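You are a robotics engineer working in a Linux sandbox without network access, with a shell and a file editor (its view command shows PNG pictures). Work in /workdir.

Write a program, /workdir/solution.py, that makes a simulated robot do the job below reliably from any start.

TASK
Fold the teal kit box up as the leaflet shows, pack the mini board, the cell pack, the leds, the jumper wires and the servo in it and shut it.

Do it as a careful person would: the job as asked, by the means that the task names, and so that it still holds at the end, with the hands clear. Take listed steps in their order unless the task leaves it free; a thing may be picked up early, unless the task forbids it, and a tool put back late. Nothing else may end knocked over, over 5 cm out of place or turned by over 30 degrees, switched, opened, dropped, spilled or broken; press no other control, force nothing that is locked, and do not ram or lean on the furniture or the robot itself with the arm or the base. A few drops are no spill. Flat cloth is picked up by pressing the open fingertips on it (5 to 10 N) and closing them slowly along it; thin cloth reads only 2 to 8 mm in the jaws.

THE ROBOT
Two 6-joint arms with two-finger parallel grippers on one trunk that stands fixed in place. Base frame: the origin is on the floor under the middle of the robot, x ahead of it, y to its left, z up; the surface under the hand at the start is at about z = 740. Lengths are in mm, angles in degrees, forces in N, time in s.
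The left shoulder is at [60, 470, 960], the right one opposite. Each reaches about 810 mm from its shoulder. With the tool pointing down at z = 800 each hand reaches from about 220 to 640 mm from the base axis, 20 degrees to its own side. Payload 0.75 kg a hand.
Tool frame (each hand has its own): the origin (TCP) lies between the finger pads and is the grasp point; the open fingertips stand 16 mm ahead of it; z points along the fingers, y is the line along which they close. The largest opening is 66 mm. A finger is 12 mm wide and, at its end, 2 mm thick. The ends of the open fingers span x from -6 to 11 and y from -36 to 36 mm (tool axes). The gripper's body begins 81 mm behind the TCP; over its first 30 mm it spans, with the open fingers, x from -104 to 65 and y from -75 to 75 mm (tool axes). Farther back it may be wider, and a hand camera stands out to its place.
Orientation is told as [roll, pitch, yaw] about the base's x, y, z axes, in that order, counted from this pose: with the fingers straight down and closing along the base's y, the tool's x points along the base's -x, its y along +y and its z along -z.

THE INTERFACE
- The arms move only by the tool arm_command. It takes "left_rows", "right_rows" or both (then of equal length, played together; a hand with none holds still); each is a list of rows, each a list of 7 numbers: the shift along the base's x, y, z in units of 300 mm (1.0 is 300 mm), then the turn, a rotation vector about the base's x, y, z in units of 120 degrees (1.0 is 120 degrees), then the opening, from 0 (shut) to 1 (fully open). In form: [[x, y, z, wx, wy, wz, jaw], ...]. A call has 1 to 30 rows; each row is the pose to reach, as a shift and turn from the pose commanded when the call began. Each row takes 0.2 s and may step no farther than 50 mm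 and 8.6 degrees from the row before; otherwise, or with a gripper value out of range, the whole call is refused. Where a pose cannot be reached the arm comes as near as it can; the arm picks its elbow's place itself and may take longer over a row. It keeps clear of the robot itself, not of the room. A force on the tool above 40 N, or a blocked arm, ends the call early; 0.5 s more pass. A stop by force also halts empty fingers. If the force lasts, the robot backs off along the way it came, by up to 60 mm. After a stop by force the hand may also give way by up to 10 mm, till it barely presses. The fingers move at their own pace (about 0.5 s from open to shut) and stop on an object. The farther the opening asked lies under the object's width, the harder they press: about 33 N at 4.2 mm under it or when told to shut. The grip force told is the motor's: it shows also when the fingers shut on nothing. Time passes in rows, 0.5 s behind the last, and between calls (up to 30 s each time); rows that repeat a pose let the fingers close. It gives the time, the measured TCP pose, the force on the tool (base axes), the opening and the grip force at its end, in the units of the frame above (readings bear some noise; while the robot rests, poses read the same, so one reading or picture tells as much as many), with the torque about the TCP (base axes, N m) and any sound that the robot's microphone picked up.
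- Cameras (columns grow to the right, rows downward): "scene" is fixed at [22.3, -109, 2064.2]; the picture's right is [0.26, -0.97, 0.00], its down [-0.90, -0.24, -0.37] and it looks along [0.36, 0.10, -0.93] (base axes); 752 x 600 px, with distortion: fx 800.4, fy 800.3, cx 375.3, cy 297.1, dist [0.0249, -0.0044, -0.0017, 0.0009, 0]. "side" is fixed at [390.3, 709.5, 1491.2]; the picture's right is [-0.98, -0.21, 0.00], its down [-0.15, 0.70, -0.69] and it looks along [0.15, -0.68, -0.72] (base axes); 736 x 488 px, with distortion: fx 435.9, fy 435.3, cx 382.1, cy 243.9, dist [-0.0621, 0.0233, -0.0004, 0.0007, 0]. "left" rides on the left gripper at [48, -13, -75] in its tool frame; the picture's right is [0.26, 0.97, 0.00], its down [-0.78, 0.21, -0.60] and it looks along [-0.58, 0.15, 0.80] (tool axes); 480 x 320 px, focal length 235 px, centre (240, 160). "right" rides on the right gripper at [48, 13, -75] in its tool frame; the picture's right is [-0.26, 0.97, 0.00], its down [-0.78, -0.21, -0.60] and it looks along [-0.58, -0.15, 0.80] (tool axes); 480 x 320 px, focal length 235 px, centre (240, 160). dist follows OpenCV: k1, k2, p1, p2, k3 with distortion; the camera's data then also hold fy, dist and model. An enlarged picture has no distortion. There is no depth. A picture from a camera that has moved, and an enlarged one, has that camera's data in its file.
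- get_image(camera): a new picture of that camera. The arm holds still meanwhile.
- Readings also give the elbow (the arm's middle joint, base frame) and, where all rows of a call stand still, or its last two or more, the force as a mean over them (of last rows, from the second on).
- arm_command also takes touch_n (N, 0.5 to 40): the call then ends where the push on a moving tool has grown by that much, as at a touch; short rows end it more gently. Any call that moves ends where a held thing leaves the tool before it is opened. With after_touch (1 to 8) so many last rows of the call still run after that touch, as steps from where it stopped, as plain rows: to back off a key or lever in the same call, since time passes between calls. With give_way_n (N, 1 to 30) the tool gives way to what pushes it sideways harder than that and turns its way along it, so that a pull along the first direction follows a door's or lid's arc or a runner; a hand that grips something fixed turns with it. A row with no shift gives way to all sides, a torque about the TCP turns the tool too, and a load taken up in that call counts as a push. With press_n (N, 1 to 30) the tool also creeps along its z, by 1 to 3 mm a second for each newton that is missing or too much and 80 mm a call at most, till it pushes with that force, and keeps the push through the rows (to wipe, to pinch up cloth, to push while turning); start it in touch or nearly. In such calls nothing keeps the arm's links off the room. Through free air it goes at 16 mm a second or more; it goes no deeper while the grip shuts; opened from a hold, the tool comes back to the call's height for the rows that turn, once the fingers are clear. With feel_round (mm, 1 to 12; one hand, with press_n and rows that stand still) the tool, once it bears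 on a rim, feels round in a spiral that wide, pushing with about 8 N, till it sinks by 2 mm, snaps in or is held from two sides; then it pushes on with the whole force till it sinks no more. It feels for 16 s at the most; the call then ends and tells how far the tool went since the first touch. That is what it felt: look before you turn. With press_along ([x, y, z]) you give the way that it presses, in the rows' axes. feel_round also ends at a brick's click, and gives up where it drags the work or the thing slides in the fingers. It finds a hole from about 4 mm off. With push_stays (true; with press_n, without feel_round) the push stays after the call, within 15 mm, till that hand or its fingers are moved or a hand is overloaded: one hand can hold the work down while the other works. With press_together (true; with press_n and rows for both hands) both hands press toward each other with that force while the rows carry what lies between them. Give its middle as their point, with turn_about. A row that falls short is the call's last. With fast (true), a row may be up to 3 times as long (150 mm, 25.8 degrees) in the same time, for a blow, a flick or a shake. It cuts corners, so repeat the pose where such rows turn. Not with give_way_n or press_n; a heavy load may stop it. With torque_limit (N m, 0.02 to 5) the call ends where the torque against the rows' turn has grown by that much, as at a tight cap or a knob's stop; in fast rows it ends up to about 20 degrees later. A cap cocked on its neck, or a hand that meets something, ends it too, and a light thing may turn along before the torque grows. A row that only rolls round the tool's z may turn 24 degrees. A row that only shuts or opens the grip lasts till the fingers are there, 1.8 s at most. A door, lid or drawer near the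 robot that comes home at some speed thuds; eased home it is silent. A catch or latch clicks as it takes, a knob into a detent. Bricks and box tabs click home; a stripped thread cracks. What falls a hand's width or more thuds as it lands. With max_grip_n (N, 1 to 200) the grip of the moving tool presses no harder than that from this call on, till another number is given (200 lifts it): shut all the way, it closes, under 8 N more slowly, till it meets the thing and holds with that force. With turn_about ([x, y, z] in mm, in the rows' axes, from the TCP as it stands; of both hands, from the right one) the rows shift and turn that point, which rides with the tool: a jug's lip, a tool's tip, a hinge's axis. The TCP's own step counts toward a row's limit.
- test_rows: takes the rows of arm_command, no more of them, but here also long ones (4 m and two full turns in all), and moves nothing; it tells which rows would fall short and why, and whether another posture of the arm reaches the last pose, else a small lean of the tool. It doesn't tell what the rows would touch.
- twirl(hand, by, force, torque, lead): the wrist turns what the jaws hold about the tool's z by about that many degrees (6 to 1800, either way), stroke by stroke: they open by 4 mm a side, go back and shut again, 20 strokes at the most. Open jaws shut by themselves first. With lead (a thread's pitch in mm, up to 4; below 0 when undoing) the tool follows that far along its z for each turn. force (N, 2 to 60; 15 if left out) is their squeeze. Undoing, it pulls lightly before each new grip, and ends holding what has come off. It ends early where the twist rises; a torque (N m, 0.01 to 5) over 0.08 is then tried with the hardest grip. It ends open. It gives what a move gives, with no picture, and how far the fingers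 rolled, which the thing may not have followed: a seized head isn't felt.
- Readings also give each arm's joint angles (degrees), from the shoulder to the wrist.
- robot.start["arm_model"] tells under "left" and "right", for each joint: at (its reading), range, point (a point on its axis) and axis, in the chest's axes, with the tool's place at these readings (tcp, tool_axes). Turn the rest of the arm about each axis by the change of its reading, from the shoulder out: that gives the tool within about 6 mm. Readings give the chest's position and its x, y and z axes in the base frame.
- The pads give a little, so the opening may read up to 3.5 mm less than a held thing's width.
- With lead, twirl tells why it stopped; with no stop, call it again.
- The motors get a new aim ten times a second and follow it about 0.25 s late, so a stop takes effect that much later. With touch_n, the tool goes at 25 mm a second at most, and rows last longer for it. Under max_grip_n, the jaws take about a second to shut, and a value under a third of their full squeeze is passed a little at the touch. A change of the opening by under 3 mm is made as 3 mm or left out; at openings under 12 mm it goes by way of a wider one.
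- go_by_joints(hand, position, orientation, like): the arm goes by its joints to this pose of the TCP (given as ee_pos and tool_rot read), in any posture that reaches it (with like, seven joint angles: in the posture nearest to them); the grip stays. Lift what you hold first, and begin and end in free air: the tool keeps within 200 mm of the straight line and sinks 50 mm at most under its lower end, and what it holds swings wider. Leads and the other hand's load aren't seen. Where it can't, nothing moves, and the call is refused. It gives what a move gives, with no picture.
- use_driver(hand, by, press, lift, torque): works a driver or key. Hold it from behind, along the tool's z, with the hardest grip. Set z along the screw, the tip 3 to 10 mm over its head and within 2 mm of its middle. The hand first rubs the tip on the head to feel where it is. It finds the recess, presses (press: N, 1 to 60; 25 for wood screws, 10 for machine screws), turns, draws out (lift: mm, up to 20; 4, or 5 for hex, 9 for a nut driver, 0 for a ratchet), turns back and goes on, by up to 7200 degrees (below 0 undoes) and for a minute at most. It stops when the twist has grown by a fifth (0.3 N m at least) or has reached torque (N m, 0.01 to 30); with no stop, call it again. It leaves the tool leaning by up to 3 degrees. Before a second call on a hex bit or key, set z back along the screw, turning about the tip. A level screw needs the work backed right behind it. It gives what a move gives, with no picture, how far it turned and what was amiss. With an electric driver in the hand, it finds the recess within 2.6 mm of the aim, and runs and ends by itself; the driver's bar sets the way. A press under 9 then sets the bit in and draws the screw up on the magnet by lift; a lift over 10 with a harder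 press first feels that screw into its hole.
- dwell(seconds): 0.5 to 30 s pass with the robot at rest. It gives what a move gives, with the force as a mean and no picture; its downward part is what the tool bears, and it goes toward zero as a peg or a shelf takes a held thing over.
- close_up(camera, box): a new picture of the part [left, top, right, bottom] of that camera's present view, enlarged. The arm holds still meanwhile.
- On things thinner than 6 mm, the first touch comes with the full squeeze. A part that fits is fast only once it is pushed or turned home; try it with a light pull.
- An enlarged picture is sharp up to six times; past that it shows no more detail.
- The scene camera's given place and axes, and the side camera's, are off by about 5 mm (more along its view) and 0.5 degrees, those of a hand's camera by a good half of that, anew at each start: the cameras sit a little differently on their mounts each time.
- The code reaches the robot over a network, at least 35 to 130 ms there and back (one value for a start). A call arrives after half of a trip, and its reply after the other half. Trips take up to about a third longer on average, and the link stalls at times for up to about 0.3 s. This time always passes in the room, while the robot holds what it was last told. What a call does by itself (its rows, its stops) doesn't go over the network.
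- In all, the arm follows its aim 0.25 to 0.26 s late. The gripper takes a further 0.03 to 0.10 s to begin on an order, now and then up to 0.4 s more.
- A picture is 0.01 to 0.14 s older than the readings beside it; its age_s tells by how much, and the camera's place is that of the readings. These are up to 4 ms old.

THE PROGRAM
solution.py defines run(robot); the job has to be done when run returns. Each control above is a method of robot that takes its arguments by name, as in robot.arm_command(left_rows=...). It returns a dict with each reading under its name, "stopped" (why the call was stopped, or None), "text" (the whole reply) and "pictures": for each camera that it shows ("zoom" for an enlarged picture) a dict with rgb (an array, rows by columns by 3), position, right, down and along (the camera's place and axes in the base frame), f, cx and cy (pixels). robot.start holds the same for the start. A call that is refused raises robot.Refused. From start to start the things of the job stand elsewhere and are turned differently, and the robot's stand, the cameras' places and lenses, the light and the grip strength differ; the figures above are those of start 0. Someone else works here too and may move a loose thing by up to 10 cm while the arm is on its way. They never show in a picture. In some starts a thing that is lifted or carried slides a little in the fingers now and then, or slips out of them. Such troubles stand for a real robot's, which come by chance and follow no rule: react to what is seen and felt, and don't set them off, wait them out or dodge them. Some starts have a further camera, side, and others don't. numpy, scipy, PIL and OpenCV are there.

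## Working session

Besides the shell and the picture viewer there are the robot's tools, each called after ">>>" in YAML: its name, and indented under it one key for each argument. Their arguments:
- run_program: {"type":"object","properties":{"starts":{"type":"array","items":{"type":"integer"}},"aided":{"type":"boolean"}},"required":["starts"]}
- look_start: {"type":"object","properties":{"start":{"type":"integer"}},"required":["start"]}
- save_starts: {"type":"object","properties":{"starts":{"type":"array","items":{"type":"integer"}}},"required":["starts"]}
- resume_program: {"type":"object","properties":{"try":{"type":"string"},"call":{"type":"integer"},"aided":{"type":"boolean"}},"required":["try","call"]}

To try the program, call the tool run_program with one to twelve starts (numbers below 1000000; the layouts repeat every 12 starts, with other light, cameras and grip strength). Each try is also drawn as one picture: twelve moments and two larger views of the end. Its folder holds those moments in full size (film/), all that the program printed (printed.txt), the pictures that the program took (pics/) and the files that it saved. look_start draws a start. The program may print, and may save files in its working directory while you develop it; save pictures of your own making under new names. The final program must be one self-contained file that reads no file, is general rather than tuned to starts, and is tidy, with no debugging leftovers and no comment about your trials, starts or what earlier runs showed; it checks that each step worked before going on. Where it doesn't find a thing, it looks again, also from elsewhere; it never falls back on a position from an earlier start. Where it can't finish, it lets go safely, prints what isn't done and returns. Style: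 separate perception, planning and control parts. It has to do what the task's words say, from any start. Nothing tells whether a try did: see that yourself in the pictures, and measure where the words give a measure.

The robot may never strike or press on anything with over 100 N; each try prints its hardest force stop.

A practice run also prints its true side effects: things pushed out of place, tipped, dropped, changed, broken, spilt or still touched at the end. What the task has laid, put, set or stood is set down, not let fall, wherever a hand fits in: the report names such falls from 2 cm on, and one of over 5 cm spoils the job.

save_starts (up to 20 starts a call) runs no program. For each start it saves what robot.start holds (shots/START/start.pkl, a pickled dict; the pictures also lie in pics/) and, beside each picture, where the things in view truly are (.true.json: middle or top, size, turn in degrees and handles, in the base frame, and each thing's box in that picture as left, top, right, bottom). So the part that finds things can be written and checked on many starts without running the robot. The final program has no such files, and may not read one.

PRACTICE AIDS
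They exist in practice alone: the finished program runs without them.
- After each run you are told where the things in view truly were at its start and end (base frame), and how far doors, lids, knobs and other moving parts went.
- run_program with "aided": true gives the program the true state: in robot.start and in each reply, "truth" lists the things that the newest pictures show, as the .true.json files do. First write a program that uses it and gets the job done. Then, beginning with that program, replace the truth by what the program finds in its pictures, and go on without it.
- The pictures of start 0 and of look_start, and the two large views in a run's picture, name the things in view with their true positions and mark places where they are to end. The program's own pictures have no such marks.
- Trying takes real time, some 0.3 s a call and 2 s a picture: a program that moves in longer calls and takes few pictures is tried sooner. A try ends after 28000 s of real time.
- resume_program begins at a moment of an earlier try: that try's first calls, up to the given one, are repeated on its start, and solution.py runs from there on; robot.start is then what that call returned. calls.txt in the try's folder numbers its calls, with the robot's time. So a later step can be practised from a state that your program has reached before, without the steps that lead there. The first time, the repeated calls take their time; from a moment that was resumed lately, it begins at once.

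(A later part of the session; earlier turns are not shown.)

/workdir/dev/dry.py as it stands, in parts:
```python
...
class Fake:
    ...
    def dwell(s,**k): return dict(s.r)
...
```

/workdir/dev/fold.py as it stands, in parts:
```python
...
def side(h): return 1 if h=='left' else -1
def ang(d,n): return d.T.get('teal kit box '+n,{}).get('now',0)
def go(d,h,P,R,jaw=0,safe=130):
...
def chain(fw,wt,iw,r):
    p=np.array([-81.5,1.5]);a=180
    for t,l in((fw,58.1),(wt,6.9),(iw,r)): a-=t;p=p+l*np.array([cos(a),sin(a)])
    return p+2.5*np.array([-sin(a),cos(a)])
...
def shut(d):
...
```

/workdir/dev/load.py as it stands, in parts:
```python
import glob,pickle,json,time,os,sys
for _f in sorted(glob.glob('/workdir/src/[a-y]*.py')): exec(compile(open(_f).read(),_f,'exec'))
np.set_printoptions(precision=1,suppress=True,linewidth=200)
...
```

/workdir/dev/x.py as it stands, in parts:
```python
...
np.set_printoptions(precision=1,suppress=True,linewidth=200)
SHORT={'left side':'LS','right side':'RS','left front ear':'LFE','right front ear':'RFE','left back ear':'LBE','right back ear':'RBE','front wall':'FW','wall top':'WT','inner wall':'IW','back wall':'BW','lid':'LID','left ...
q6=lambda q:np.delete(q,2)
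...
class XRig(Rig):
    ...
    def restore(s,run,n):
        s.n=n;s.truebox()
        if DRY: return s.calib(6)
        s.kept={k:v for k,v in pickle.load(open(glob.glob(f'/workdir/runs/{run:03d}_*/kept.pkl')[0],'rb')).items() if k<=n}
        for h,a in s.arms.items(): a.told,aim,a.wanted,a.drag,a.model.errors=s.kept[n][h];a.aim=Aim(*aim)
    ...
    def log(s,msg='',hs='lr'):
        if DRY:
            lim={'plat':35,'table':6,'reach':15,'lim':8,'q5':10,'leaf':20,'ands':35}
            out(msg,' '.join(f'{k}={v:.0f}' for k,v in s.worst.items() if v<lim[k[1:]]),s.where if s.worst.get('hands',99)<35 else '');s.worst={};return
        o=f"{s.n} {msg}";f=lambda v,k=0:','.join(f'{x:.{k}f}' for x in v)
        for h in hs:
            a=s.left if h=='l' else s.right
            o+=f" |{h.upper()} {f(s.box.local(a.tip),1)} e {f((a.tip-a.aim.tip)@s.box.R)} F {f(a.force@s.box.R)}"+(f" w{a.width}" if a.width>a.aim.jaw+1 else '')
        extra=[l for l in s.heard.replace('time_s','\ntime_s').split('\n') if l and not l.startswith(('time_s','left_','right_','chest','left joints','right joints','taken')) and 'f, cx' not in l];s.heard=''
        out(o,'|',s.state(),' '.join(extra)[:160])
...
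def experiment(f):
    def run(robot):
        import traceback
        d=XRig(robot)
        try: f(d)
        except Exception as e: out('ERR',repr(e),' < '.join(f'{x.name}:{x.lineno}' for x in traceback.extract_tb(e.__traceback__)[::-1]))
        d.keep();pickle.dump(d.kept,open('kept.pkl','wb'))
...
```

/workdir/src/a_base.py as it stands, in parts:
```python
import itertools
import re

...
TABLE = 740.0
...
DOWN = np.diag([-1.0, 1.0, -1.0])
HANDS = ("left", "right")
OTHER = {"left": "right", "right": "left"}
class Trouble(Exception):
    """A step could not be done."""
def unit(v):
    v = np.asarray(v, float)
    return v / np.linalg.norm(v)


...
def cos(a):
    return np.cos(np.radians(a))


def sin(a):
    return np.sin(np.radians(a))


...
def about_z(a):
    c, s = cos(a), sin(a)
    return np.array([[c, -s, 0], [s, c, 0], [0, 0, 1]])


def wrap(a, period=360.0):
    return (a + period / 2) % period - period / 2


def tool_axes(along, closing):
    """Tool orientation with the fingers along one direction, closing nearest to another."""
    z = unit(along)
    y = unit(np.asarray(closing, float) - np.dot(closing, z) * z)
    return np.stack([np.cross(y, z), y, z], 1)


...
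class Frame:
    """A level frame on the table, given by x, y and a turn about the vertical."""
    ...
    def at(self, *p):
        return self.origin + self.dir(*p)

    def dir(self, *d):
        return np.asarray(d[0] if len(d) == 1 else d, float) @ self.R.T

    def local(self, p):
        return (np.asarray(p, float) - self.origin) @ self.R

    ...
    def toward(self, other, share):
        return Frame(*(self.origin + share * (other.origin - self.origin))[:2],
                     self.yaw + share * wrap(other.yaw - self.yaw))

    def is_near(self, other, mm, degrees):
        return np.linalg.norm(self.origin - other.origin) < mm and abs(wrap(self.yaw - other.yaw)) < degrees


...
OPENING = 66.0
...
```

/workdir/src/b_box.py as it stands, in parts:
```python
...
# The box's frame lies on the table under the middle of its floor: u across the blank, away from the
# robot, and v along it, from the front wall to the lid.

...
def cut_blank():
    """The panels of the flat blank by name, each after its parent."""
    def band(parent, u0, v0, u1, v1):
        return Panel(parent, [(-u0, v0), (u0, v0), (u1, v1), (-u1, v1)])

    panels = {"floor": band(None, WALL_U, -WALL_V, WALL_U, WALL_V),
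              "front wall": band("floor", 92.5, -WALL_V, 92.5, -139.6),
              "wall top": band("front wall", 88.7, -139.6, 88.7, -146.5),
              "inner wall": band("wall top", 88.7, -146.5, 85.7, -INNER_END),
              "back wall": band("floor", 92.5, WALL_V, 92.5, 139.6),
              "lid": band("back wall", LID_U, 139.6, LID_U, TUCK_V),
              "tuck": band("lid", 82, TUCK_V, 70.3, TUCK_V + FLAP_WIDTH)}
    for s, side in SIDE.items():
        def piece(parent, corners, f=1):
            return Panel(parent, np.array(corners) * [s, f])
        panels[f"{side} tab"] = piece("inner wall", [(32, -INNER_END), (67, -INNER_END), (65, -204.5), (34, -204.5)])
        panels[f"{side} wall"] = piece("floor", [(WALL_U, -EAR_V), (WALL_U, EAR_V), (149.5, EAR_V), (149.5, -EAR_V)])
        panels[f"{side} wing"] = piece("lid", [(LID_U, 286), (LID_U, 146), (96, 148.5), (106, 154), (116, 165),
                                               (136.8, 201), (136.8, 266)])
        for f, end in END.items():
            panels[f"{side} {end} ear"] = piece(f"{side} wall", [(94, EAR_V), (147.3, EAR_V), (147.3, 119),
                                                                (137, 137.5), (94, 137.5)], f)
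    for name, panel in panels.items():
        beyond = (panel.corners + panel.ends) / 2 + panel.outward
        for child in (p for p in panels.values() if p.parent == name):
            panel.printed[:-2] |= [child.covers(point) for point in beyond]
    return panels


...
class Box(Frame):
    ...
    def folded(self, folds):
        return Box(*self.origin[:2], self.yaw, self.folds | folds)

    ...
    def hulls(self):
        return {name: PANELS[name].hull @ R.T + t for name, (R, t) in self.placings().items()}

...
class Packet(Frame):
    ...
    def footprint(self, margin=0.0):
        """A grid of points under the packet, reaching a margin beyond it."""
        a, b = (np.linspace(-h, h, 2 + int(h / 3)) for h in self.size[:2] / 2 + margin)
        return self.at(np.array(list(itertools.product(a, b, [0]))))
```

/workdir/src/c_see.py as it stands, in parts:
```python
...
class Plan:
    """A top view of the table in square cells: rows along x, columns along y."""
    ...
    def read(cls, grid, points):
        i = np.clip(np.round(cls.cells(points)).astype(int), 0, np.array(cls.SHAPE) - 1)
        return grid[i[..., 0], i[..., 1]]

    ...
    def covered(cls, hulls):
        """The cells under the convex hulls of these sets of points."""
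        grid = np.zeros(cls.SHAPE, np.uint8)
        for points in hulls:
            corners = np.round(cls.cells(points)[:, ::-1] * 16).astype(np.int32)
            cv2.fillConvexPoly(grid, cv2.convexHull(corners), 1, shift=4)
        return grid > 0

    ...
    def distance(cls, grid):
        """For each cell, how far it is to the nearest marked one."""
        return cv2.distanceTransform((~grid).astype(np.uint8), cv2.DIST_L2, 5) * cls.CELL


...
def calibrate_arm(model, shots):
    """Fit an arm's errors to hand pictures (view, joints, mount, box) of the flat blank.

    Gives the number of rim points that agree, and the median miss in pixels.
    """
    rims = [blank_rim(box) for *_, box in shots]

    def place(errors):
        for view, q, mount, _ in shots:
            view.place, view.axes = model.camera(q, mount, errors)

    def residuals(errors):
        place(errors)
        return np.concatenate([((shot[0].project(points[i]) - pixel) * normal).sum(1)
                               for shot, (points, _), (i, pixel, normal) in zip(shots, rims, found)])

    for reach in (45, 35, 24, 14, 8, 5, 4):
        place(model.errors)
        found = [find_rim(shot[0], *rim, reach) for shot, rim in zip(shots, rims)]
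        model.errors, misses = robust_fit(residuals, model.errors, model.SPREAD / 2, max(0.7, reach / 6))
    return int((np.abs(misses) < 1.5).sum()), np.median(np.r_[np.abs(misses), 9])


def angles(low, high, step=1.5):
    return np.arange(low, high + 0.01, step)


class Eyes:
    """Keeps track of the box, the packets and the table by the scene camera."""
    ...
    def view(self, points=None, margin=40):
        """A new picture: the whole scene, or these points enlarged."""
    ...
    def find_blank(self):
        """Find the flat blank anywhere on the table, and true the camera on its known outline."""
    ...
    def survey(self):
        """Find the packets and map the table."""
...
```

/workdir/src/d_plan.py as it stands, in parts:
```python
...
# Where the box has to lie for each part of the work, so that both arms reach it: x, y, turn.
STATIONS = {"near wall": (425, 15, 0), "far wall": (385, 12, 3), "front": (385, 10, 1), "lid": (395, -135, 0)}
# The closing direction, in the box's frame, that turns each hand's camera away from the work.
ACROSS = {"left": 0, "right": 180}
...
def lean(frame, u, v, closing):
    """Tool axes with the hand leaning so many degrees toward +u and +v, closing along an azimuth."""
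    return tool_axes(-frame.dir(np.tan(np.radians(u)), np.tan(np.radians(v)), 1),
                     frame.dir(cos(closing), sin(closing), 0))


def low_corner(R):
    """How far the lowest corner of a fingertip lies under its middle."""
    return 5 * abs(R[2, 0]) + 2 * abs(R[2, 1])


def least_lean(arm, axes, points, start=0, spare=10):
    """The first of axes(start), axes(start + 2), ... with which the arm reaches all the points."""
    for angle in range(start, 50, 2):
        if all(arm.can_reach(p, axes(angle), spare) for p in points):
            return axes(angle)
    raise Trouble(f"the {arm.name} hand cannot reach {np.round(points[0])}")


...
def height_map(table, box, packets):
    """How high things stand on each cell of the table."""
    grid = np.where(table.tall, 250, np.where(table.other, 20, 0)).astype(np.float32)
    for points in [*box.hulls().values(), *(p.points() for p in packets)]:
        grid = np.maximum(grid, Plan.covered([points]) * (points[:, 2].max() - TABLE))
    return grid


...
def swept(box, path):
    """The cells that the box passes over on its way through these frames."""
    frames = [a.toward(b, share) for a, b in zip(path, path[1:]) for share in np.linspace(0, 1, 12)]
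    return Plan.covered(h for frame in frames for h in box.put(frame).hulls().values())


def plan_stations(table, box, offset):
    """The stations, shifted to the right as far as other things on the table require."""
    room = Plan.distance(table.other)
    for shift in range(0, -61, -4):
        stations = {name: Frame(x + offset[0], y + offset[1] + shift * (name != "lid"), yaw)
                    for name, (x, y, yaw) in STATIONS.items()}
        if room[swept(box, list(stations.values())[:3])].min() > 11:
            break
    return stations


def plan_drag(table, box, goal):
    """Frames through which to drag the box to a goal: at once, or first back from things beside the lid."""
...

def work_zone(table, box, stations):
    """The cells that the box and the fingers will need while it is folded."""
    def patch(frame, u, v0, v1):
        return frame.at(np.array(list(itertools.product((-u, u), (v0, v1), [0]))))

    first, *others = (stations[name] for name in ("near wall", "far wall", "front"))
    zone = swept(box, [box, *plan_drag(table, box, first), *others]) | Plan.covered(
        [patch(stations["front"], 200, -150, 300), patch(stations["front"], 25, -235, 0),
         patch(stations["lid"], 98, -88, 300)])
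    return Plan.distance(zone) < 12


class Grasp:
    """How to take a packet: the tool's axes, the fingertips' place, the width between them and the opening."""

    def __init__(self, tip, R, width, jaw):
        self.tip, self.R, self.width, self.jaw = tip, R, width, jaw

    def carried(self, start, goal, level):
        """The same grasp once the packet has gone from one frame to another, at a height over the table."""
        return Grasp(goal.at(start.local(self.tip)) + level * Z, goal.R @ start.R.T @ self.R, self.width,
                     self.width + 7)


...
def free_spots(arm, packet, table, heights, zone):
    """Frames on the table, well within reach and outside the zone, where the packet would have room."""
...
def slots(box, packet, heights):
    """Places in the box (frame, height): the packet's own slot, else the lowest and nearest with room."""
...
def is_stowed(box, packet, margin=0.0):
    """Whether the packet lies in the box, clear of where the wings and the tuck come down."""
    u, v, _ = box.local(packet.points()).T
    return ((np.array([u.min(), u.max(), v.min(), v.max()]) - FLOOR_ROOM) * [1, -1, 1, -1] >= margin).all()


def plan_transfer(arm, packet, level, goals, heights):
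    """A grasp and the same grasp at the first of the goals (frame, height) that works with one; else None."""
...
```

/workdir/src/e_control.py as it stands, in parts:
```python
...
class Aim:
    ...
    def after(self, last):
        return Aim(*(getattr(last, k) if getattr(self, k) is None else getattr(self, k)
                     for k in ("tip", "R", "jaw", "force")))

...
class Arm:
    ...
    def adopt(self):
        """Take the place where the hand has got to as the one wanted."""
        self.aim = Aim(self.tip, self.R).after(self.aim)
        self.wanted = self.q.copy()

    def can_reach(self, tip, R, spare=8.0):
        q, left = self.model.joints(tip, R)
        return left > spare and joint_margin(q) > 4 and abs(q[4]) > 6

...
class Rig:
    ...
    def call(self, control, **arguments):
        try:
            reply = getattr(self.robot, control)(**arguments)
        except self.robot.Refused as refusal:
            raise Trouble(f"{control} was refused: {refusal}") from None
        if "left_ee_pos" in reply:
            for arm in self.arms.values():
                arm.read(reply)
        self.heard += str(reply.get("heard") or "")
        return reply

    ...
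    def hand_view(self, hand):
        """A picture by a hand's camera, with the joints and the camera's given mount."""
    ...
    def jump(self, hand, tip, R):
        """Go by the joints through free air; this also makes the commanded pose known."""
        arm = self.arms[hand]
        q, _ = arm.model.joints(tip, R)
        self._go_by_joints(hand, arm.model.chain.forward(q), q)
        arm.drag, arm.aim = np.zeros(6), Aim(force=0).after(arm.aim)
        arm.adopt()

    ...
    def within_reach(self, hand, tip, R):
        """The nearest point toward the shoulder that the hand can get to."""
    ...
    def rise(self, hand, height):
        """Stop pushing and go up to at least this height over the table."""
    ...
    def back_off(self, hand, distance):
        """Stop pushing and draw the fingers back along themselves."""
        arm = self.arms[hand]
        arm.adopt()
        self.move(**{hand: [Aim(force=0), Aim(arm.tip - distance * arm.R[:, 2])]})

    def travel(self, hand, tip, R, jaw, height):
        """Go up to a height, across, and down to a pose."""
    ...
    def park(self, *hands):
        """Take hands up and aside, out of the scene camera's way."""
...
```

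```bash
cd /workdir && cat > src/f_fold.py <<'E'

# ======================================================================== folding

class Folder:
    """The hand movements that fold and shut the box. One hand holds it down while the other works."""

    def __init__(self, rig, eyes):
        self.rig, self.eyes = rig, eyes

    @property
    def box(self):
        return self.eyes.box

    def expect(self, folds):
        self.eyes.box = self.box.folded(folds)

    def see_unmoved(self):
        before = self.box
        if not self.eyes.look().is_near(before, 9, 4):
            raise Trouble("the box has moved")

    def press(self, hand, u, v, tilt, force, height, level=0.0, look=True):
        """Set the shut fingertips on the card and press."""
        R = lean(self.box, *tilt)
        self.rig.travel(hand, self.box.at(u, v, height), R, 0, height)
        if look:
            self.see_unmoved()
        spot = self.box.at(u, v, level + low_corner(R))
        self.rig.move(**{hand: Aim(spot + 14 * Z)})
        self.rig.move(speed=30, **{hand: [Aim(spot + 1.5 * Z), Aim(force=-force * Z)]})

    def hold(self, *where, **how):
        self.press(*where, **how)
        self.see_unmoved()

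    def work(self, hand, aims, speed=90, weight=16):
        """Move one hand, while the other, which holds the box, takes up its push."""
        aims = [Aim(force=0).after(aim) if aim.force is None else aim for aim in aims]
        counter = [Aim(force=aim.force * [-0.7, -0.7, 0] - weight * Z) for aim in aims]
        self.rig.move(speed=speed, **{hand: aims, OTHER[hand]: counter})

    def profile(self, v, z, tilt, jaw, push=0.0, lift=0.0, finger=1, forward=0.0):
        """An aim in the box's middle plane, for the finger on the +v (1) or the -v (-1) side.

        The hand leans toward +v by tilt, and exerts push along +v and lift upward.
        """
        R = lean(self.box, forward, tilt, 90)
        return Aim(self.box.at(0, v, z) - finger * R[:, 1] * jaw / 2, R, jaw, self.box.dir(0, push, lift))

    # ---------------------------------------------------------------- moving the box

    def drag(self, path):
        """Slide the blank through some frames under the fingertips of both hands."""
        box, rig = self.box, self.rig
        v, closing = (0, 0) if box["front wall"] > 12 else (-110, 90) if box["wall top"] > 12 else (-165, 90)
        if box.at(0, v, 0)[0] < 300:
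            v /= 2
        self.press("left", 0, 200, (-6, 12, 90), 7, 100, look=False)
        self.hold("right", 0, v, (-6, -18, closing), 7, 100)
        for frame in path + path[-1:] * 2:
            if self.box.is_near(frame, 4, 1.5):
                continue
            goals = {h: frame.at(self.box.local(arm.tip)) for h, arm in rig.arms.items()}
            for arm in rig.arms.values():
                arm.adopt()
            rig.move(speed=60, **{h: [Aim(force=unit(goals[h] - arm.tip + 1e-6) * 4.5 - 7 * Z), Aim(goals[h])]
                                  for h, arm in rig.arms.items()})
            for _ in range(2):
                short = {h: (goals[h] - arm.tip) * [1, 1, 0] for h, arm in rig.arms.items()}
                if max(map(np.linalg.norm, short.values())) > 2:
                    rig.move(speed=60, **{h: Aim(arm.aim.tip + 1.2 * short[h]) for h, arm in rig.arms.items()})
            self.eyes.box = self.box.put(frame)
            self.eyes.look()
        for arm in rig.arms.values():
            arm.adopt()
        rig.move(**{h: [Aim(force=0), Aim(arm.tip + 90 * Z)] for h, arm in rig.arms.items()})

    def tow(self, path):
        """Slide the finished tray through some frames by its front wall."""
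        rig, arm = self.rig, self.rig.right
        grip = np.array([0, -78, 44])
        R = least_lean(arm, lambda a: lean(self.box, -a, -8, 90), [f.at(grip) for f in [self.box] + path], 6, 20)
        rig.travel("right", self.box.at(grip) - 50 * R[:, 2], R, 40, 110)
        self.see_unmoved()
        start = self.box
        rig.move(speed=60, hold=3, right=[Aim(start.at(grip)), Aim(jaw=0, force=-Z)])
        rig.move(speed=60, hold=2, right=[Aim(f.at(grip), f.R @ start.R.T @ R) for f in path])
        self.eyes.box = start.put(path[-1])
        rig.move(hold=2, right=Aim(jaw=36, force=0))
        rig.back_off("right", 50)

    # ---------------------------------------------------------------- flaps

    def lift_edge(self, hand, edge, inward, width, R, push, peak, stiffness):
        """Raise a flap that lies flat: one fingertip pushes on its edge and takes it up by friction.

        The flap then keeps a slant, so that a finger gets under it. Gives whether the finger kept its hold.
        """
        rig, arm = self.rig, self.rig.arms[hand]
        to_middle = R[:, 1] * np.sign(R[:, 1] @ inward) * OPENING / 2 + low_corner(R) * Z
        outside, down = edge - 7 * inward + to_middle, Z
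        rig.travel(hand, outside + 10 * Z, R, OPENING, 80)
        rig.move(speed=30, **{hand: Aim(outside - Z, force=-2 * Z)})
        if (arm.tip - outside)[2] < -4.8:       # the flap stands out over the table's edge
            down = 0 * Z
            rig.move(speed=30, **{hand: Aim(outside - 3 * Z, force=0)})
        rig.move(speed=30, **{hand: Aim(arm.aim.tip + 7 * inward, force=5 * inward - down)})
        arm.adopt()
        rig.move(**{hand: Aim(force=push * inward - down), OTHER[hand]: Aim(force=-0.7 * push * inward - 18 * Z)})
        start, path = arm.tip, []
        for a in np.linspace(0, peak, 11)[1:]:
            along, normal = inward * cos(a) - Z * sin(a), inward * sin(a) + Z * cos(a)
            path.append(Aim(start + width * (inward - along), force=push * along + min(a, 20) * stiffness * normal))
        rig.move(**{hand: path})
        held = (arm.tip - arm.aim.tip) @ inward < 12
        height = max(20, 0.8 * (arm.tip - to_middle - edge)[2])
        rig.move(**{hand: [Aim(arm.aim.tip - 8 * inward, force=0), Aim(edge - 5 * inward + height * Z + to_middle)],
                    OTHER[hand]: Aim(force=-14 * Z)})
        return held

    def fold_over(self, hand, hinge, inward, width, R, top, forces):
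        """Take a slanting flap over to the angle top, far past upright, since it springs back by half."""
        rig, arm = self.rig, self.rig.arms[hand]
        y, lift = R[:, 1] * np.sign(R[:, 1] @ inward), low_corner(R) * Z

        def aim(a, force):
            inset, jaw = np.interp(a, [16, 90, 120], [13, 15, 10]), np.interp(a, [50, 100, 140], [66, 40, 30])
            if a <= 90:
                point = hinge - inward * (1.5 + width * cos(a)) + Z * (width * sin(a) - inset)
                push = inward + 0.3 * cos(a) * Z
            else:
                push = inward * sin(a) + Z * cos(a)
                point = hinge + (width - inset) * (Z * sin(a) - inward * cos(a)) - 1.5 * push
            return Aim(point + y * jaw / 2 + lift, jaw=jaw, force=force * push)

        def felt():
            p = arm.tip - y * arm.aim.jaw / 2 - lift - hinge
            return np.degrees(np.arctan2(p[2], -p @ inward) + np.arcsin(1.5 / np.hypot(p[2], p @ inward)))

        outside = hinge - inward * (width + 6) + y * OPENING / 2 + lift
        rig.move(**{hand: [Aim(outside + 28 * Z, R), Aim(outside), Aim(outside + 6 * inward, force=3 * inward)]})
        self.work(hand, [aim(a, max(3.5, 0.044 * a + 0.8)) for a in np.linspace(16, 138, 14)], 130, 14)
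        angle = 138
        for force in forces:
            if felt() > top - 4 or np.linalg.norm(arm.force) > 33:
                break
            angle = min(max(felt(), 128) + 10, top)
            self.work(hand, [aim(angle, force)], 130, 14)
        self.work(hand, [aim(a, max(0, (a - 90) * 0.1)) for a in np.linspace(angle - 10, 80, 8)], 130, 14)
        rig.rise(hand, 85)

    def fold_wall(self, s, attempt):
        """Fold up a side wall: s is -1 for the near one and 1 for the far one."""
        hand, name = "left" if s > 0 else "right", f"{SIDE[s]} wall"
        arm, holder, outward = self.rig.arms[hand], OTHER[hand], 5 if s > 0 else 11

        def axes(more):
            return lambda a: lean(self.box, (outward + more) * s, a * s, ACROSS[hand])

        flat = self.box[name] < 25
        if flat:
            self.hold(holder, -32 * s, 46 * s, (0, -32 * s, -90 * s), 18, 85)
            box = self.box
            R = least_lean(arm, axes(0), [box.at(124 * s, 58 * s, 0), box.at(112 * s, 58 * s, 35)])
            for push in PUSHES[attempt % 2]:
                if self.lift_edge(hand, box.at(149.5 * s, 58 * s, 0), box.dir(-s, 0, 0), 58, R, push, 40, 0.27):
                    break
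            self.expect({name: 16, **{f"{SIDE[s]} {end} ear": 0 for end in END.values()}})
        self.hold(holder, -50 * s, -32 * s, (-6 * s, -22 * s, ACROSS[hand]), 16, 30 if flat else 85, look=not flat)
        box = self.box
        R = least_lean(arm, axes(2), [box.at(u * s, 45 * s, z) for u, z in ((124, 0), (124, 40), (40, 45))], 16)
        if not flat:
            self.rig.travel(hand, box.at(124 * s, 45 * s, 75), R, OPENING, 100)
        self.fold_over(hand, box.at(WALL_U * s, 45 * s, 1.5), box.dir(-s, 0, 0), 58, R, 165 + 2 * min(attempt, 2),
                       (11, 14, 17, 20, 23, 26))
        self.expect({name: 87, **{f"{SIDE[s]} {end} ear": -38 for end in END.values()}})

    def fold_wing(self, s, attempt):
        """Fold up a wing of the lid with the left hand."""
        name, arm, outward = f"{SIDE[s]} wing", self.rig.left, 6 if s > 0 else 9

        def axes(more):
            return lambda a: lean(self.box, (outward + more) * s, a, 180)

        self.hold("right", -45 * s, 206, (0, -35, 180 + 90 * s), 18, 85)
        box = self.box
        if box[name] < 25:
            R = least_lean(arm, axes(0), [box.at(112 * s, 218, 0), box.at(100 * s, 218, 35)])
            for push in PUSHES[attempt % 2]:
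                if self.lift_edge("left", box.at(136.8 * s, 218, 0), box.dir(-s, 0, 0), FLAP_WIDTH, R, push, 44, 0.27):
                    break
        R = least_lean(arm, axes(2), [box.at(u * s, 218, z) for u, z in ((112, 0), (112, 40), (40, 45))], 16, 6)
        if box[name] >= 25:
            self.rig.travel("left", box.at(112 * s, 245, 65), R, OPENING, 100)
        self.fold_over("left", box.at(LID_U * s, 245, 1.5), box.dir(-s, 0, 0), FLAP_WIDTH, R, 176 + 2 * min(attempt, 2),
                       (6, 7, 8, 10, 12, 15))
        self.expect({name: 88})

    def fold_ear(self, s, f):
        """Turn an ear in: s tells the side, f the end (-1 front, 1 back)."""
        hand, name = "left" if f > 0 else "right", f"{SIDE[s]} {END[f]} ear"
        rig, arm = self.rig, self.rig.arms[hand]
        self.hold(OTHER[hand], 0, -40 * f, (0, -24 * f, ACROSS[hand]), 16, 100)
        box, slant = self.box, cos(self.box[f"{SIDE[s]} wall"])
        extremes = ((110, 125, 10), (110, 125, 70), (20, 55, 10), (95, 40, 28), (90, 45, 70))
        R = least_lean(arm, lambda a: lean(box, 0, a * f, ACROSS[hand]),
                       [box.at(s * u, f * v, z) for u, v, z in extremes], 20)
        y = R[:, 1] * np.sign(R[:, 1] @ box.dir(s, 0, 0))

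        def aim(a, radius, z, gap, jaw, finger, force=0.0):
            """The outer (1) or inner (-1) finger, a gap behind the ear that stands at the angle a."""
            along, normal = box.dir(-s * sin(a), f * cos(a), 0), box.dir(-s * cos(a), -f * sin(a), 0)
            point = box.at(s * (WALL_U + z * slant), f * EAR_V, z) + radius * along - gap * normal
            return Aim(point - finger * y * (jaw / 2 + 1), R, jaw, force * normal)

        above = aim(42, 42, 28, 16, OPENING, -1).tip - 42 * R[:, 2]
        if box[name] < 35:
            rig.travel(hand, aim(0, 34, 12, 52, OPENING, 1).tip, R, OPENING, 70)
            rig.move(speed=80, **{hand: [
                *(aim(a, 46, 12, np.interp(a, [0, 90], [0, 8]), np.interp(a, [60, 100], [66, 20]), 1, 2 + 0.012 * a)
                  for a in range(-30, 106, 15)),
                *(aim(a, 46, 12, 10, 20, 1) for a in (90, 70, 50)),
                Aim(aim(50, 46, 12, 14, 20, 1).tip - 58 * R[:, 2]), Aim(above, jaw=OPENING)]})
        else:
            rig.travel(hand, above, R, OPENING, 80)
        rig.move(speed=80, **{hand: [Aim(above + 42 * R[:, 2])] + [aim(a, 42, 28, 9, OPENING, -1, 0.06 * (a - 56))
                                                                   for a in range(60, 121, 15)]})

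        def beside_wall(gap, dv=0, dz=0):
            return box.at(s * (WALL_U + 28 * slant - gap), f * (EAR_V - 34 + dv), 28 + dz)

        rig.move(speed=40, hold=2, **{hand: [Aim(beside_wall(10), jaw=44, force=0), Aim(beside_wall(4), jaw=12)]})
        rig.move(speed=80, **{hand: [Aim(beside_wall(16), jaw=56), Aim(beside_wall(16, 20, 46)),
                                     Aim(beside_wall(12, 70, 50))]})
        self.expect({name: 88})

    # ---------------------------------------------------------------- the front wall

    def front(self, v, z, tilt, jaw, push=0.0, lift=0.0):
        """An aim for the right hand's outer finger at the front wall; the hand leans outward by tilt."""
        return self.profile(v, z, -tilt, jaw, push, lift, -1, -14 * np.clip(1 - tilt / 35, 0, 1))

    def crease_wall_top(self, attempt):
        """Bend the inner wall up on the wall's top, while the front wall is held flat."""
        self.hold("left", 0, -103, (0, 38, 180), 16, 130)
        box = self.box
        for push in PUSHES[attempt % 2]:
            if self.lift_edge("right", box.at(0, -INNER_END, 0), box.dir(0, 1, 0), 60, lean(box, 0, -12, 90),
                              push - 0.5, 46, 0.2):
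                break
        path = [(-222, 40, 35, 0), (-212, 3, 35, 0), (-196, 3, 35, 0, 3)]
        path += [(-142 - 47 * cos(a) - 2 * sin(a), 4 + 47 * sin(a) - 2 * cos(a), 35, 0, 3 * sin(a), 3 * cos(a))
                 for a in range(15, 131, 15)]
        self.work("right", [self.front(*p) for p in path + [(-150, 70, 35, 0), (-195, 85, 45, 0)]])
        self.rig.back_off("left", 70)
        self.expect({"wall top": 50})

    def square_walls(self):
        """Nudge both side walls upright, so that the inner wall goes down between them."""
        box = self.box
        R = lean(box, -10, -20, 180)
        for s in SIDE:
            def beside(gap, dv=0, dz=0):
                return box.at(s * (WALL_U - OPENING / 2 + gap), -35 + dv, 44 + dz)
            self.rig.move(right=[Aim(beside(14, -10, 90), R, OPENING), Aim(beside(14))])
            self.rig.move(speed=40, right=Aim(beside(-2), force=box.dir(-2 * s, 0, 0)))
            self.rig.move(right=[Aim(beside(14), force=0), Aim(beside(14, -10, 90))])

    def fold_front(self):
        """Raise the front wall and roll the inner wall over the ears, down to its slots."""
        def on_wall(a, radius):
            return -WALL_V - radius * cos(a) - 2.5 * sin(a), 1.5 + radius * sin(a) - 2.5 * cos(a)

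        def astride(inner, outer, *force):
            dv, dz = np.subtract(inner, outer)
            return self.front(*outer, np.degrees(np.arctan2(dz, dv)), np.hypot(dv, dz), *force)

        self.hold("left", 0, 42, (0, 24, 180), 16, 100)
        start = self.front(-205, 50, 55, 66)
        self.rig.travel("right", start.tip, start.R, OPENING, 130)
        path = [(-185, 14, 55, 66), (-165, 3, 55, 66), (-138, 3, 55, 66, 3)]
        path += [(*on_wall(a, 57), 55, 66, 3, 2 * cos(a)) for a in (10, 20, 30)]
        path += [(*on_wall(a, 55), 94 - a, 66, 4 * sin(a), 2 * cos(a)) for a in (45, 60, 75, 88)]
        path += [(*on_wall(75, 57), 12, 66), (-112, 112, 12, 66), (-165, 125, 30, 30)]
        self.work("right", [self.front(*p) for p in path])
        self.expect({"front wall": 45, "wall top": 50})
        self.square_walls()
        self.work("right", [astride((-150, 130), (-180, 105)), astride((-150, 90), (-180, 62)),
                            astride((-123, 87), (-160, 52), 2)])
        for step in (((-93, 93), (-133, 53), 2, -1), ((-69, 91), (-109, 51), 2, -1), ((-46, 83), (-84, 42), 4, -1),
                     ((-38, 66), (-82, 40), 4, -3), ((-37, 52), (-82, 36), 3, -4), ((-41, 38), (-82, 30), 2, -4),
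                     ((-52, 24), (-82, 22), 2, -3)):
            self.work("right", [astride(*step)])
        self.expect({"front wall": 90, "wall top": 82, "inner wall": 97})
        self.seat_tabs((0,))

    def seat_tabs(self, places):
        """Pinch the inner wall home with a roll of the hand, then press its tabs into their slots from above."""
        for pinch in ([(-80, 21, -5, 26, 4)] * 2, [(-79, 21, -5, 12, 4), (-79, 21, -5, 7, 4)],
                      [(-79, 21, 0, 7, 6)], [(-79, 21, 5, 7, 8)], [(-79, 21, 8, 7, 8)],
                      [(-81, 22, 3, 5, 4), (-81, 22, -2, 5, 4)], [(-86, 22, 0, 22), (-86, 19, 0, 22)],
                      [(-81, 19, 0, 6)] * 3, [(-88, 22, 0, 24), (-88, 85, 0, 24), (-77, 85, 0, 0)]):
            self.work("right", [self.front(*p) for p in pinch])
        for u in places:
            def top(z):
                return self.box.at(u, -77, z)
            self.rig.move(speed=60, hold=2, right=[Aim(top(80)), Aim(top(63)), Aim(top(61), force=-19 * Z)])
            self.rig.move(right=[Aim(force=0), Aim(top(85))])

    def secure_front(self):
        """Work once more on a front wall that stands, but whose tabs were not heard to click."""
        self.hold("left", 0, 42, (0, 24, 180), 16, 100)
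        start = self.front(-90, 30, 0, 56)
        self.rig.travel("right", start.tip, start.R, start.jaw, 110)
        self.seat_tabs((0, -45, 45))

    # ---------------------------------------------------------------- the lid

    def crease_tuck(self, attempt):
        self.hold("right", 0, 215, (0, -35, 270), 16, 90)
        box = self.box
        for push in PUSHES[attempt % 2]:
            if self.lift_edge("left", box.at(0, TUCK_V + FLAP_WIDTH, 0), box.dir(0, -1, 0), FLAP_WIDTH,
                              lean(box, 0, 12, 90), push, 50, 0.27):
                break
        path = [(362, 40, 35, 0), (352, 3, 35, 0), (337, 3, 35, 0, -3)]
        path += [(TUCK_V + 38 * cos(a) + 3.5 * sin(a), 1.5 + 38 * sin(a) - 2 * cos(a), 35, 0, -4 * sin(a), 4 * cos(a))
                 for a in range(15, 106, 15)]
        self.work("left", [self.profile(*p) for p in path + [(315, 45, 35, 0), (360, 60, 45, 0)]])
        self.rig.back_off("right", 70)
        self.expect({"tuck": 50})

    def fold_back_wall(self):
        """Take the back wall upright by the lid; it then springs part of the way back."""
        def on_lid(a, radius):
            return WALL_V + radius * cos(a) + 2.5 * sin(a), 1.5 + radius * sin(a) - 2.5 * cos(a)

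        self.hold("right", 0, 0, (0, -24, 0), 16, 110)
        start = self.profile(355, 50, 55, 66)
        self.rig.travel("left", start.tip, start.R, OPENING, 130)
        path = [(335, 9, 55, 66), (304, 9, 55, 66), *((*on_lid(a, 219), 55, 66, 0, 1) for a in (6, 12, 20, 32)),
                (*on_lid(18, 225), 55, 66), (310, 5, 55, 66), (275, 5, 55, 66),
                *((*on_lid(a, 192), 55, 66, -1, 1) for a in (10, 20, 30, 42, 55)),
                *((*on_lid(a, 197), 48, 66, -1) for a in (68, 80, 98)), (*on_lid(75, 197), 50, 66),
                *((*on_lid(a, radius), 55, 66) for a, radius in ((55, 195), (35, 200), (30, 290)))]
        self.work("left", [self.profile(*p) for p in path])
        self.expect({"back wall": 31, "lid": 0})

    def shut_lid(self):
        """Bring the lid over with the left hand, guide the tuck in with the right, and press the lid home."""
        rig = self.rig

        def on_lid(back, lid, radius, gap=2.0):
            """A point (v, z) behind the lid, with the back wall and the lid at these folds."""
            a = back + lid
            return np.array([WALL_V + WALL_WIDTH * cos(back) + radius * cos(a) + gap * sin(a),
                             1.5 + WALL_WIDTH * sin(back) + radius * sin(a) - gap * cos(a)])

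        def behind(point, tilt, *force):
            """The shut fingers at a point, leaning no more than keeps the gripper off the table."""
            steepest = np.degrees(np.arccos(max((22 - point[1]) / 116, -1))) - 39
            return self.profile(*point, min(tilt, steepest), 0, *force)

        def straddle(lid, weight):
            """One finger on the lid, the other behind the back wall, so that the box cannot slide away."""
            point = on_lid(90, lid, 55)
            return self.profile(*point, np.degrees(np.arccos((85 - point[0]) / 65)), 65, -1, -weight, -1)

        def at_tuck(lid, slope, radius, force):
            along, normal = np.array([-sin(slope), cos(slope)]), np.array([-cos(slope), -sin(slope)])
            point = on_lid(90, lid, LID_LENGTH, 0) + radius * along - 2 * normal
            return Aim(self.box.at(0, *point), force=self.box.dir(0, *(force * normal)))

        self.hold("right", 0, -78, (0, -40, 90), 14, 110, level=WALL_TOP - 4)
        box = self.box
        back, lid = box["back wall"], box["lid"]
        if lid < 20:
            first = np.maximum(on_lid(back, lid, 125, 30), [0, 25])
            path = [behind(first + [85, 0], 70), behind(first, 70)]
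            path += [behind(on_lid(a, lid, 130), np.interp(a, [40, 85], [70, 47]), -1) for a in np.linspace(back, 90, 7)]
            path += [behind(on_lid(90, 5, 100, 3.5), 45, -1), behind(on_lid(90, 15, 70, 3.5), 45, -2),
                     self.profile(*on_lid(90, 35, 55), 42, 30, -3, -1, -1)]
        else:
            path = [behind(on_lid(back, lid, 30, 60), 45)]
            path += [behind(on_lid(a, min(lid, 45), 30), 45, -3) for a in np.linspace(back, 90, 4)]
        rig.travel("left", path[0].tip, path[0].R, 0, 220)
        rig.move(speed=90, left=path[1:] + [self.profile(*on_lid(90, 48, 55), 40, 64, -3, -3, -1)])
        self.expect({"back wall": 90, "lid": 48})
        rig.right.adopt()
        rig.move(right=[Aim(force=0), Aim(box.at(0, -100, 90)), Aim(box.at(0, -135, 135))])
        rig.move(speed=60, left=straddle(62, 3))
        rig.move(speed=60, hold=1, right=[at_tuck(62, slope, 38, f) for slope, f in ((105, 0), (130, 2), (150, 4), (168, 5))])
        for lid, slope, radius in ((66, 174, 37), (70, 178, 36), (75, 179, 33)):
            rig.move(speed=40, left=straddle(lid, 3), right=at_tuck(lid, slope, radius, 5))
        rig.move(right=[Aim(box.at(0, -100, 85), force=0), Aim(box.at(0, -110, 130))])
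        rig.move(speed=40, left=straddle(82, 4))
        rig.move(right=[Aim(box.at(0, -55, 120)), Aim(box.at(0, -55, 85))])
        rig.move(speed=30, hold=1, left=straddle(90, 2), right=[Aim(box.at(0, -60, 63)), Aim(force=-8 * Z)])
        rig.back_off("right", 60)
        rig.back_off("left", 70)
        self.expect({"back wall": 89, "lid": 92, "tuck": 87})
E
sed -i 's/^class Folder:/PUSHES = ((9.5, 11), (8, 9.5))      # newtons on a flap'"'"'s edge, in a first and in a second attempt\n\n\nclass Folder:/' src/f_fold.py
cat > src/g_pack.py <<'E'

# ======================================================================== packing

class Packer:
    """The right hand's work with the packets."""

    def __init__(self, rig, eyes):
        self.rig, self.eyes, self.arm = rig, eyes, rig.right

    def heights(self, without, box=None):
        others = [p for name, p in self.eyes.packets.items() if name != without]
        return height_map(self.eyes.table, box or self.eyes.box, others)

    def level(self, packet):
        """The height of what the packet lies on."""
        return CARD * Plan.read(Plan.covered([self.eyes.box.hulls()["floor"]]), packet.origin)

    def stow(self, name):
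        """Put a packet into the box; one that is out of easy reach is brought nearer first."""
        heights = self.heights(name)
        if not self.transfer(name, slots(self.eyes.box, self.eyes.packets[name], heights)[:12], heights):
            self.put_aside(name, Plan.distance(Plan.covered(self.eyes.box.hulls().values())) < 30)

    def put_aside(self, name, zone):
        """Take a packet to a free place on the table, outside a zone."""
        heights, packet = self.heights(name), self.eyes.packets[name]
        if not self.transfer(name, free_spots(self.arm, packet, self.eyes.table, heights, zone), heights):
            self.slide(packet, heights)

    def transfer(self, name, goals, heights):
        """Pick a packet up and set it down at one of the goals; False if there is no way to do so."""
        rig, packet = self.rig, self.eyes.packets[name]
        for _ in range(3):
            plan = plan_transfer(self.arm, packet, self.level(packet), goals, heights)
            if not plan:
                return False
            take, put = plan
            height = 55 + Plan.read(heights, packet.footprint(40)).max().clip(18, WALL_TOP) - 18
            rig.travel("right", rig.within_reach("right", take.tip + height * Z + 14 * take.R[:, 0], take.R),
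                       take.R, OPENING, 110)
            seen = find_packet(rig.hand_view("right")[0], name) or self.eyes.packet_near(packet)
            if not seen:
                raise Trouble(f"the {name} is no longer where it was")
            seen = seen.put(Frame(*seen.origin[:2], packet.yaw + wrap(seen.yaw - packet.yaw, 180)))
            if seen.is_near(packet, 12, 12):
                take.tip, take.R = seen.at(packet.local(take.tip)), seen.R @ packet.R.T @ take.R
                self.carry(name, take, put, heights)
                return True
            packet = seen
        raise Trouble(f"the {name} does not stay in one place")

    def carry(self, name, take, put, heights):
        rig, box = self.rig, self.eyes.box

        def move(*path, **how):
            rig.move(right=list(path), **how)
            if not take.width - 6 < self.arm.width < take.width + 4:
                rig.move(right=Aim(jaw=take.jaw, force=0), hold=2)
                raise Trouble(f"the {name} is not in the fingers")

        rig.move(speed=80, right=[Aim(take.tip - 30 * take.R[:, 2], take.R, take.jaw), Aim(take.tip)])
        rig.move(right=Aim(take.tip + np.clip(take.tip - self.arm.tip, -4, 4)))
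        move(Aim(jaw=0), hold=3)
        move(*carrying_path(take, put, heights), speed=110)
        if Plan.read(Plan.covered([box.hulls()["floor"]]), put.tip):
            now = self.eyes.look()
            if not now.is_near(box, 5, 3):
                move(*carrying_path(put, take, heights, lifted=True), Aim(take.tip - 2 * Z), speed=80)
                rig.move(right=Aim(jaw=take.jaw), hold=2)
                raise Trouble("the box has moved")
        rig.move(speed=70, right=Aim(put.tip + 10 * Z))
        rig.move(speed=30, hold=1, right=Aim(put.tip + np.clip(put.tip - self.arm.tip, -4, 4) * [1, 1, 0] - 2 * Z, force=-Z))
        rig.move(hold=2, right=Aim(jaw=put.jaw, force=0))
        rig.move(speed=80, right=Aim(put.tip - 62 * put.R[:, 2]))

    def slide(self, packet, heights):
        """Draw a packet that cannot be gripped where it lies toward more room, with a fingertip on its top."""
        top = packet.origin + (self.level(packet) + packet.size[2]) * Z
        home = unit((self.arm.model.chain.shoulder - top) * [1, 1, 0])
        room = np.minimum(Plan.distance(heights > CARD + 1), self.eyes.table.inside)
        step = max((about_z(a) @ home * length for a in range(0, 360, 20) for length in (20, 45)),
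                   key=lambda d: min(Plan.read(room, packet.footprint() + d).min(), 35) + 0.3 * d @ home
                   - 100 * (Plan.read(room, packet.footprint(-3) + d / 2).min() == 0))
        R = least_lean(self.arm, lambda a: tool_axes(-Z * cos(a) - home * sin(a), np.cross(Z, home)), [top, top + step])
        self.rig.travel("right", top + 12 * Z, R, 0, 110)
        self.rig.move(speed=30, right=[Aim(top), Aim(force=-3 * Z), Aim(top + step, force=unit(step) * 2 - 3 * Z)])
        self.rig.back_off("right", 50)
E
cat >> src/d_plan.py <<'E'


def carrying_path(take, put, heights, lifted=False):
    """Way points from one grasp to above another that keep the packet low, but clear of all on the way."""
    shares = np.linspace(0, 1, 3 + int(np.linalg.norm(put.tip - take.tip) / 30))
    path = [Aim(take.tip, take.R, 0, 0).toward(Aim(put.tip, put.R, 0, 0), share) for share in shares]
    under = cv2.dilate(np.minimum(heights, WALL_TOP), cv2.getStructuringElement(cv2.MORPH_ELLIPSE, (41, 41)))
    for aim in path:
        aim.tip[2] = TABLE + 22 + Plan.read(under, aim.tip)
    return path
E
python3 - <<'E'
import re
s=open('/workdir/src/d_plan.py').read().replace(", lifted=False","");open('/workdir/src/d_plan.py','w').write(s)
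s=open('/workdir/src/g_pack.py').read().replace(", lifted=True","");open('/workdir/src/g_pack.py','w').write(s)
E
cat >> src/c_see.py <<'E'

    def packet_near(self, packet):
        return find_packet(self.view([packet.origin], 150), packet.name)
E
cat > src/h_job.py <<'E'

# ======================================================================== the job

# Hand poses over the blank for calibrating an arm: u, v, height, the fingers' slant along u and v, their roll.
CALIBRATION_POSES = [(-40, 90, 130, 0, 0.2, -60), (-60, 60, 110, 0.3, 0.6, -80), (40, 60, 120, 0.5, 0.3, -50),
                     (60, 20, 110, 0.1, 0.9, -20), (-20, 40, 140, -0.3, 0.8, 0), (-80, 0, 120, -0.2, 0.3, 20),
                     (0, 20, 130, 0.4, 0.5, 50), (60, 40, 110, 0.6, 0.6, 80), (-60, -20, 110, 0.2, 1, 30),
                     (0, 0, 100, 0, 0.6, -30)]
MOST_TRIES = 6
EARS = {f"{SIDE[s]} {END[f]} ear": (s, f) for f in (1, -1) for s in SIDE}
WALL_DOUBTS = [{f"{side} wall": angles(72, 96)} for side in SIDE.values()]
FRONT_DOUBTS = [{"front wall": angles(0, 90, 15), "wall top": (0, 25, 50, 82), "inner wall": (0, 25, 55, 97)},
                {"front wall": angles(0, 93, 3)}, {"wall top": angles(0, 99, 3)}, {"inner wall": angles(0, 102, 3)}]
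LID_DOUBTS = [{"back wall": angles(0, 90, 6), "lid": (0, 15, 30, 45, 60, 75, 91)},
              {"back wall": angles(0, 91)}, {"lid": angles(-3, 93)}]


class Step:
    """A piece of work: what it is called, how it is done, and the folds that it may change."""

    def __init__(self, name, action, doubts=()):
        self.name, self.action, self.doubts = name, action, doubts


class Job:
    """Decides from what is seen which step comes next, and repeats those that did not work."""

    def __init__(self, robot):
        self.rig = Rig(robot)
        self.eyes = Eyes(self.rig)
        self.folder, self.packer = Folder(self.rig, self.eyes), Packer(self.rig, self.eyes)
        self.tries = collections.Counter()
        self.stations = {}
        self.to_do = [("folding the tray", self.next_for_tray), ("folding the lid", self.next_for_lid),
                      ("packing", self.next_for_packing), ("shutting the lid", self.next_for_shutting)]

    @property
    def box(self):
        return self.eyes.box

    def prepare(self):
        """Find the things, and learn from pictures of the blank where the hands truly are."""
        self.rig.park(*HANDS)
        self.eyes.find_blank()
        for hand in HANDS:
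            if not any(self.calibrate(hand) for _ in range(3)):
                raise Trouble(f"the {hand} hand's camera does not find the blank")
        self.eyes.survey()
        offset = np.mean([arm.model.errors[6:8] for arm in self.rig.arms.values()], 0)
        self.stations = plan_stations(self.eyes.table, self.box, offset)

    def calibrate(self, hand):
        arm, box, side, shots = self.rig.arms[hand], self.box, 1 if hand == "left" else -1, []
        for u, v, z, slant_u, slant_v, roll in CALIBRATION_POSES:
            R = tool_axes([slant_u, -side * slant_v, -1], about_z(side * (roll - 55)) @ Y)
            tips = (box.at(u, v * side, z) + np.array([-0.5, 0.7 * side, 0]) * back for back in range(0, 200, 15))
            tip = next((p for p in tips if arm.can_reach(p, R, 15)), None)
            if tip is not None:
                self.rig.move(speed=200, spin=40, **{hand: Aim(tip, R, OPENING)})
                shots.append((*self.rig.hand_view(hand), box))
        self.rig.park(hand)
        if not self.eyes.look().is_near(box, 1.5, 0.5):
            return False
        agreeing, miss = calibrate_arm(arm.model, shots)
        if agreeing < 300 or miss > 0.8:
            arm.model.errors[:] = 0
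        arm.adopt()
        return arm.model.errors.any()

    def work(self):
        while self.to_do:
            step = self.to_do[0][1]()
            if step:
                self.take(step)
            else:
                self.to_do.pop(0)

    def take(self, step):
        if self.tries[step.name] >= MOST_TRIES:
            raise Trouble(f"could not {step.name}")
        try:
            step.action()
        except Trouble as trouble:
            print(f"{step.name}: {trouble}")
            self.let_go()
        self.tries[step.name] += 1
        self.rig.park(*HANDS)
        self.eyes.look(*step.doubts)

    def let_go(self):
        """Loosen any grip and draw back the hands that are at work."""
        for hand, arm in self.rig.arms.items():
            with contextlib.suppress(Trouble):
                if arm.width > arm.aim.jaw + 3:
                    self.rig.move(hold=2, **{hand: Aim(jaw=min(OPENING, arm.width + 10))})
                if arm.tip[2] < TABLE + 200:
                    self.rig.back_off(hand, 70)

    def at_station(self, station, step):
        """The step, or first what brings the box to the station for it."""
        goal, eyes = self.stations[station], self.eyes
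        if self.box.is_near(goal, 10, 3.5):
            return step
        eyes.survey()
        path = plan_drag(eyes.table, self.box, goal)
        zone = work_zone(self.box, path, self.stations, station)
        for name, packet in sorted(eyes.packets.items(), key=lambda item: item[1].origin[0]):
            if Plan.read(zone, packet.footprint()).any() and not is_stowed(self.box, packet, -10):
                return Step(f"put the {name} aside", lambda: self.packer.put_aside(name, zone))
        move = self.folder.tow if self.front_stands() else self.folder.drag
        return Step(f"move the box for the {station}", lambda: move(path))

    def front_stands(self):
        return self.box["front wall"] > 83 and self.box["wall top"] + self.box["inner wall"] > 150

    def next_for_tray(self):
        box, folder, tries = self.box, self.folder, self.tries
        if self.front_stands():
            if self.rig.heard.count("click") >= 2 or tries["seat the tabs"] >= 2:
                return None
            return self.at_station("front", Step("seat the tabs", folder.secure_front, FRONT_DOUBTS + WALL_DOUBTS))
        for s, side in SIDE.items():
            wall = f"{side} wall"
            ears = [ear for ear in EARS if ear.startswith(side)]
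            n = tries[f"fold the {wall}"]
            if box[wall] < 86.5 - 1.5 * n and max(box[ear] for ear in ears) < 30:
                doubts = [{wall: angles(0, 99)}, *({ear: angles(-60, 15, 3)} for ear in ears)]
                return self.at_station(wall, Step(f"fold the {wall}", lambda: folder.fold_wall(s, n), doubts))
        for ear, (s, f) in EARS.items():
            if box[ear] < 78 and (f > 0 or box["front wall"] < 20):
                doubts = WALL_DOUBTS + [{ear: angles(-60, 111)}]
                return self.at_station("front", Step(f"fold the {ear}", lambda: folder.fold_ear(s, f), doubts))
        if box["front wall"] < 20 and box["wall top"] + box["inner wall"] < 38:
            n = tries["crease the wall's top"]
            return self.at_station("front", Step("crease the wall's top", lambda: folder.crease_wall_top(n), FRONT_DOUBTS))
        return self.at_station("front", Step("fold the front wall", folder.fold_front, FRONT_DOUBTS + WALL_DOUBTS))

    def next_for_lid(self):
        box, folder, tries = self.box, self.folder, self.tries
        if box["back wall"] > 15:
            return None
        for s, side in SIDE.items():
            wing = f"{side} wing"
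            n = tries[f"fold the {wing}"]
            if box[wing] < 86.5 - n:
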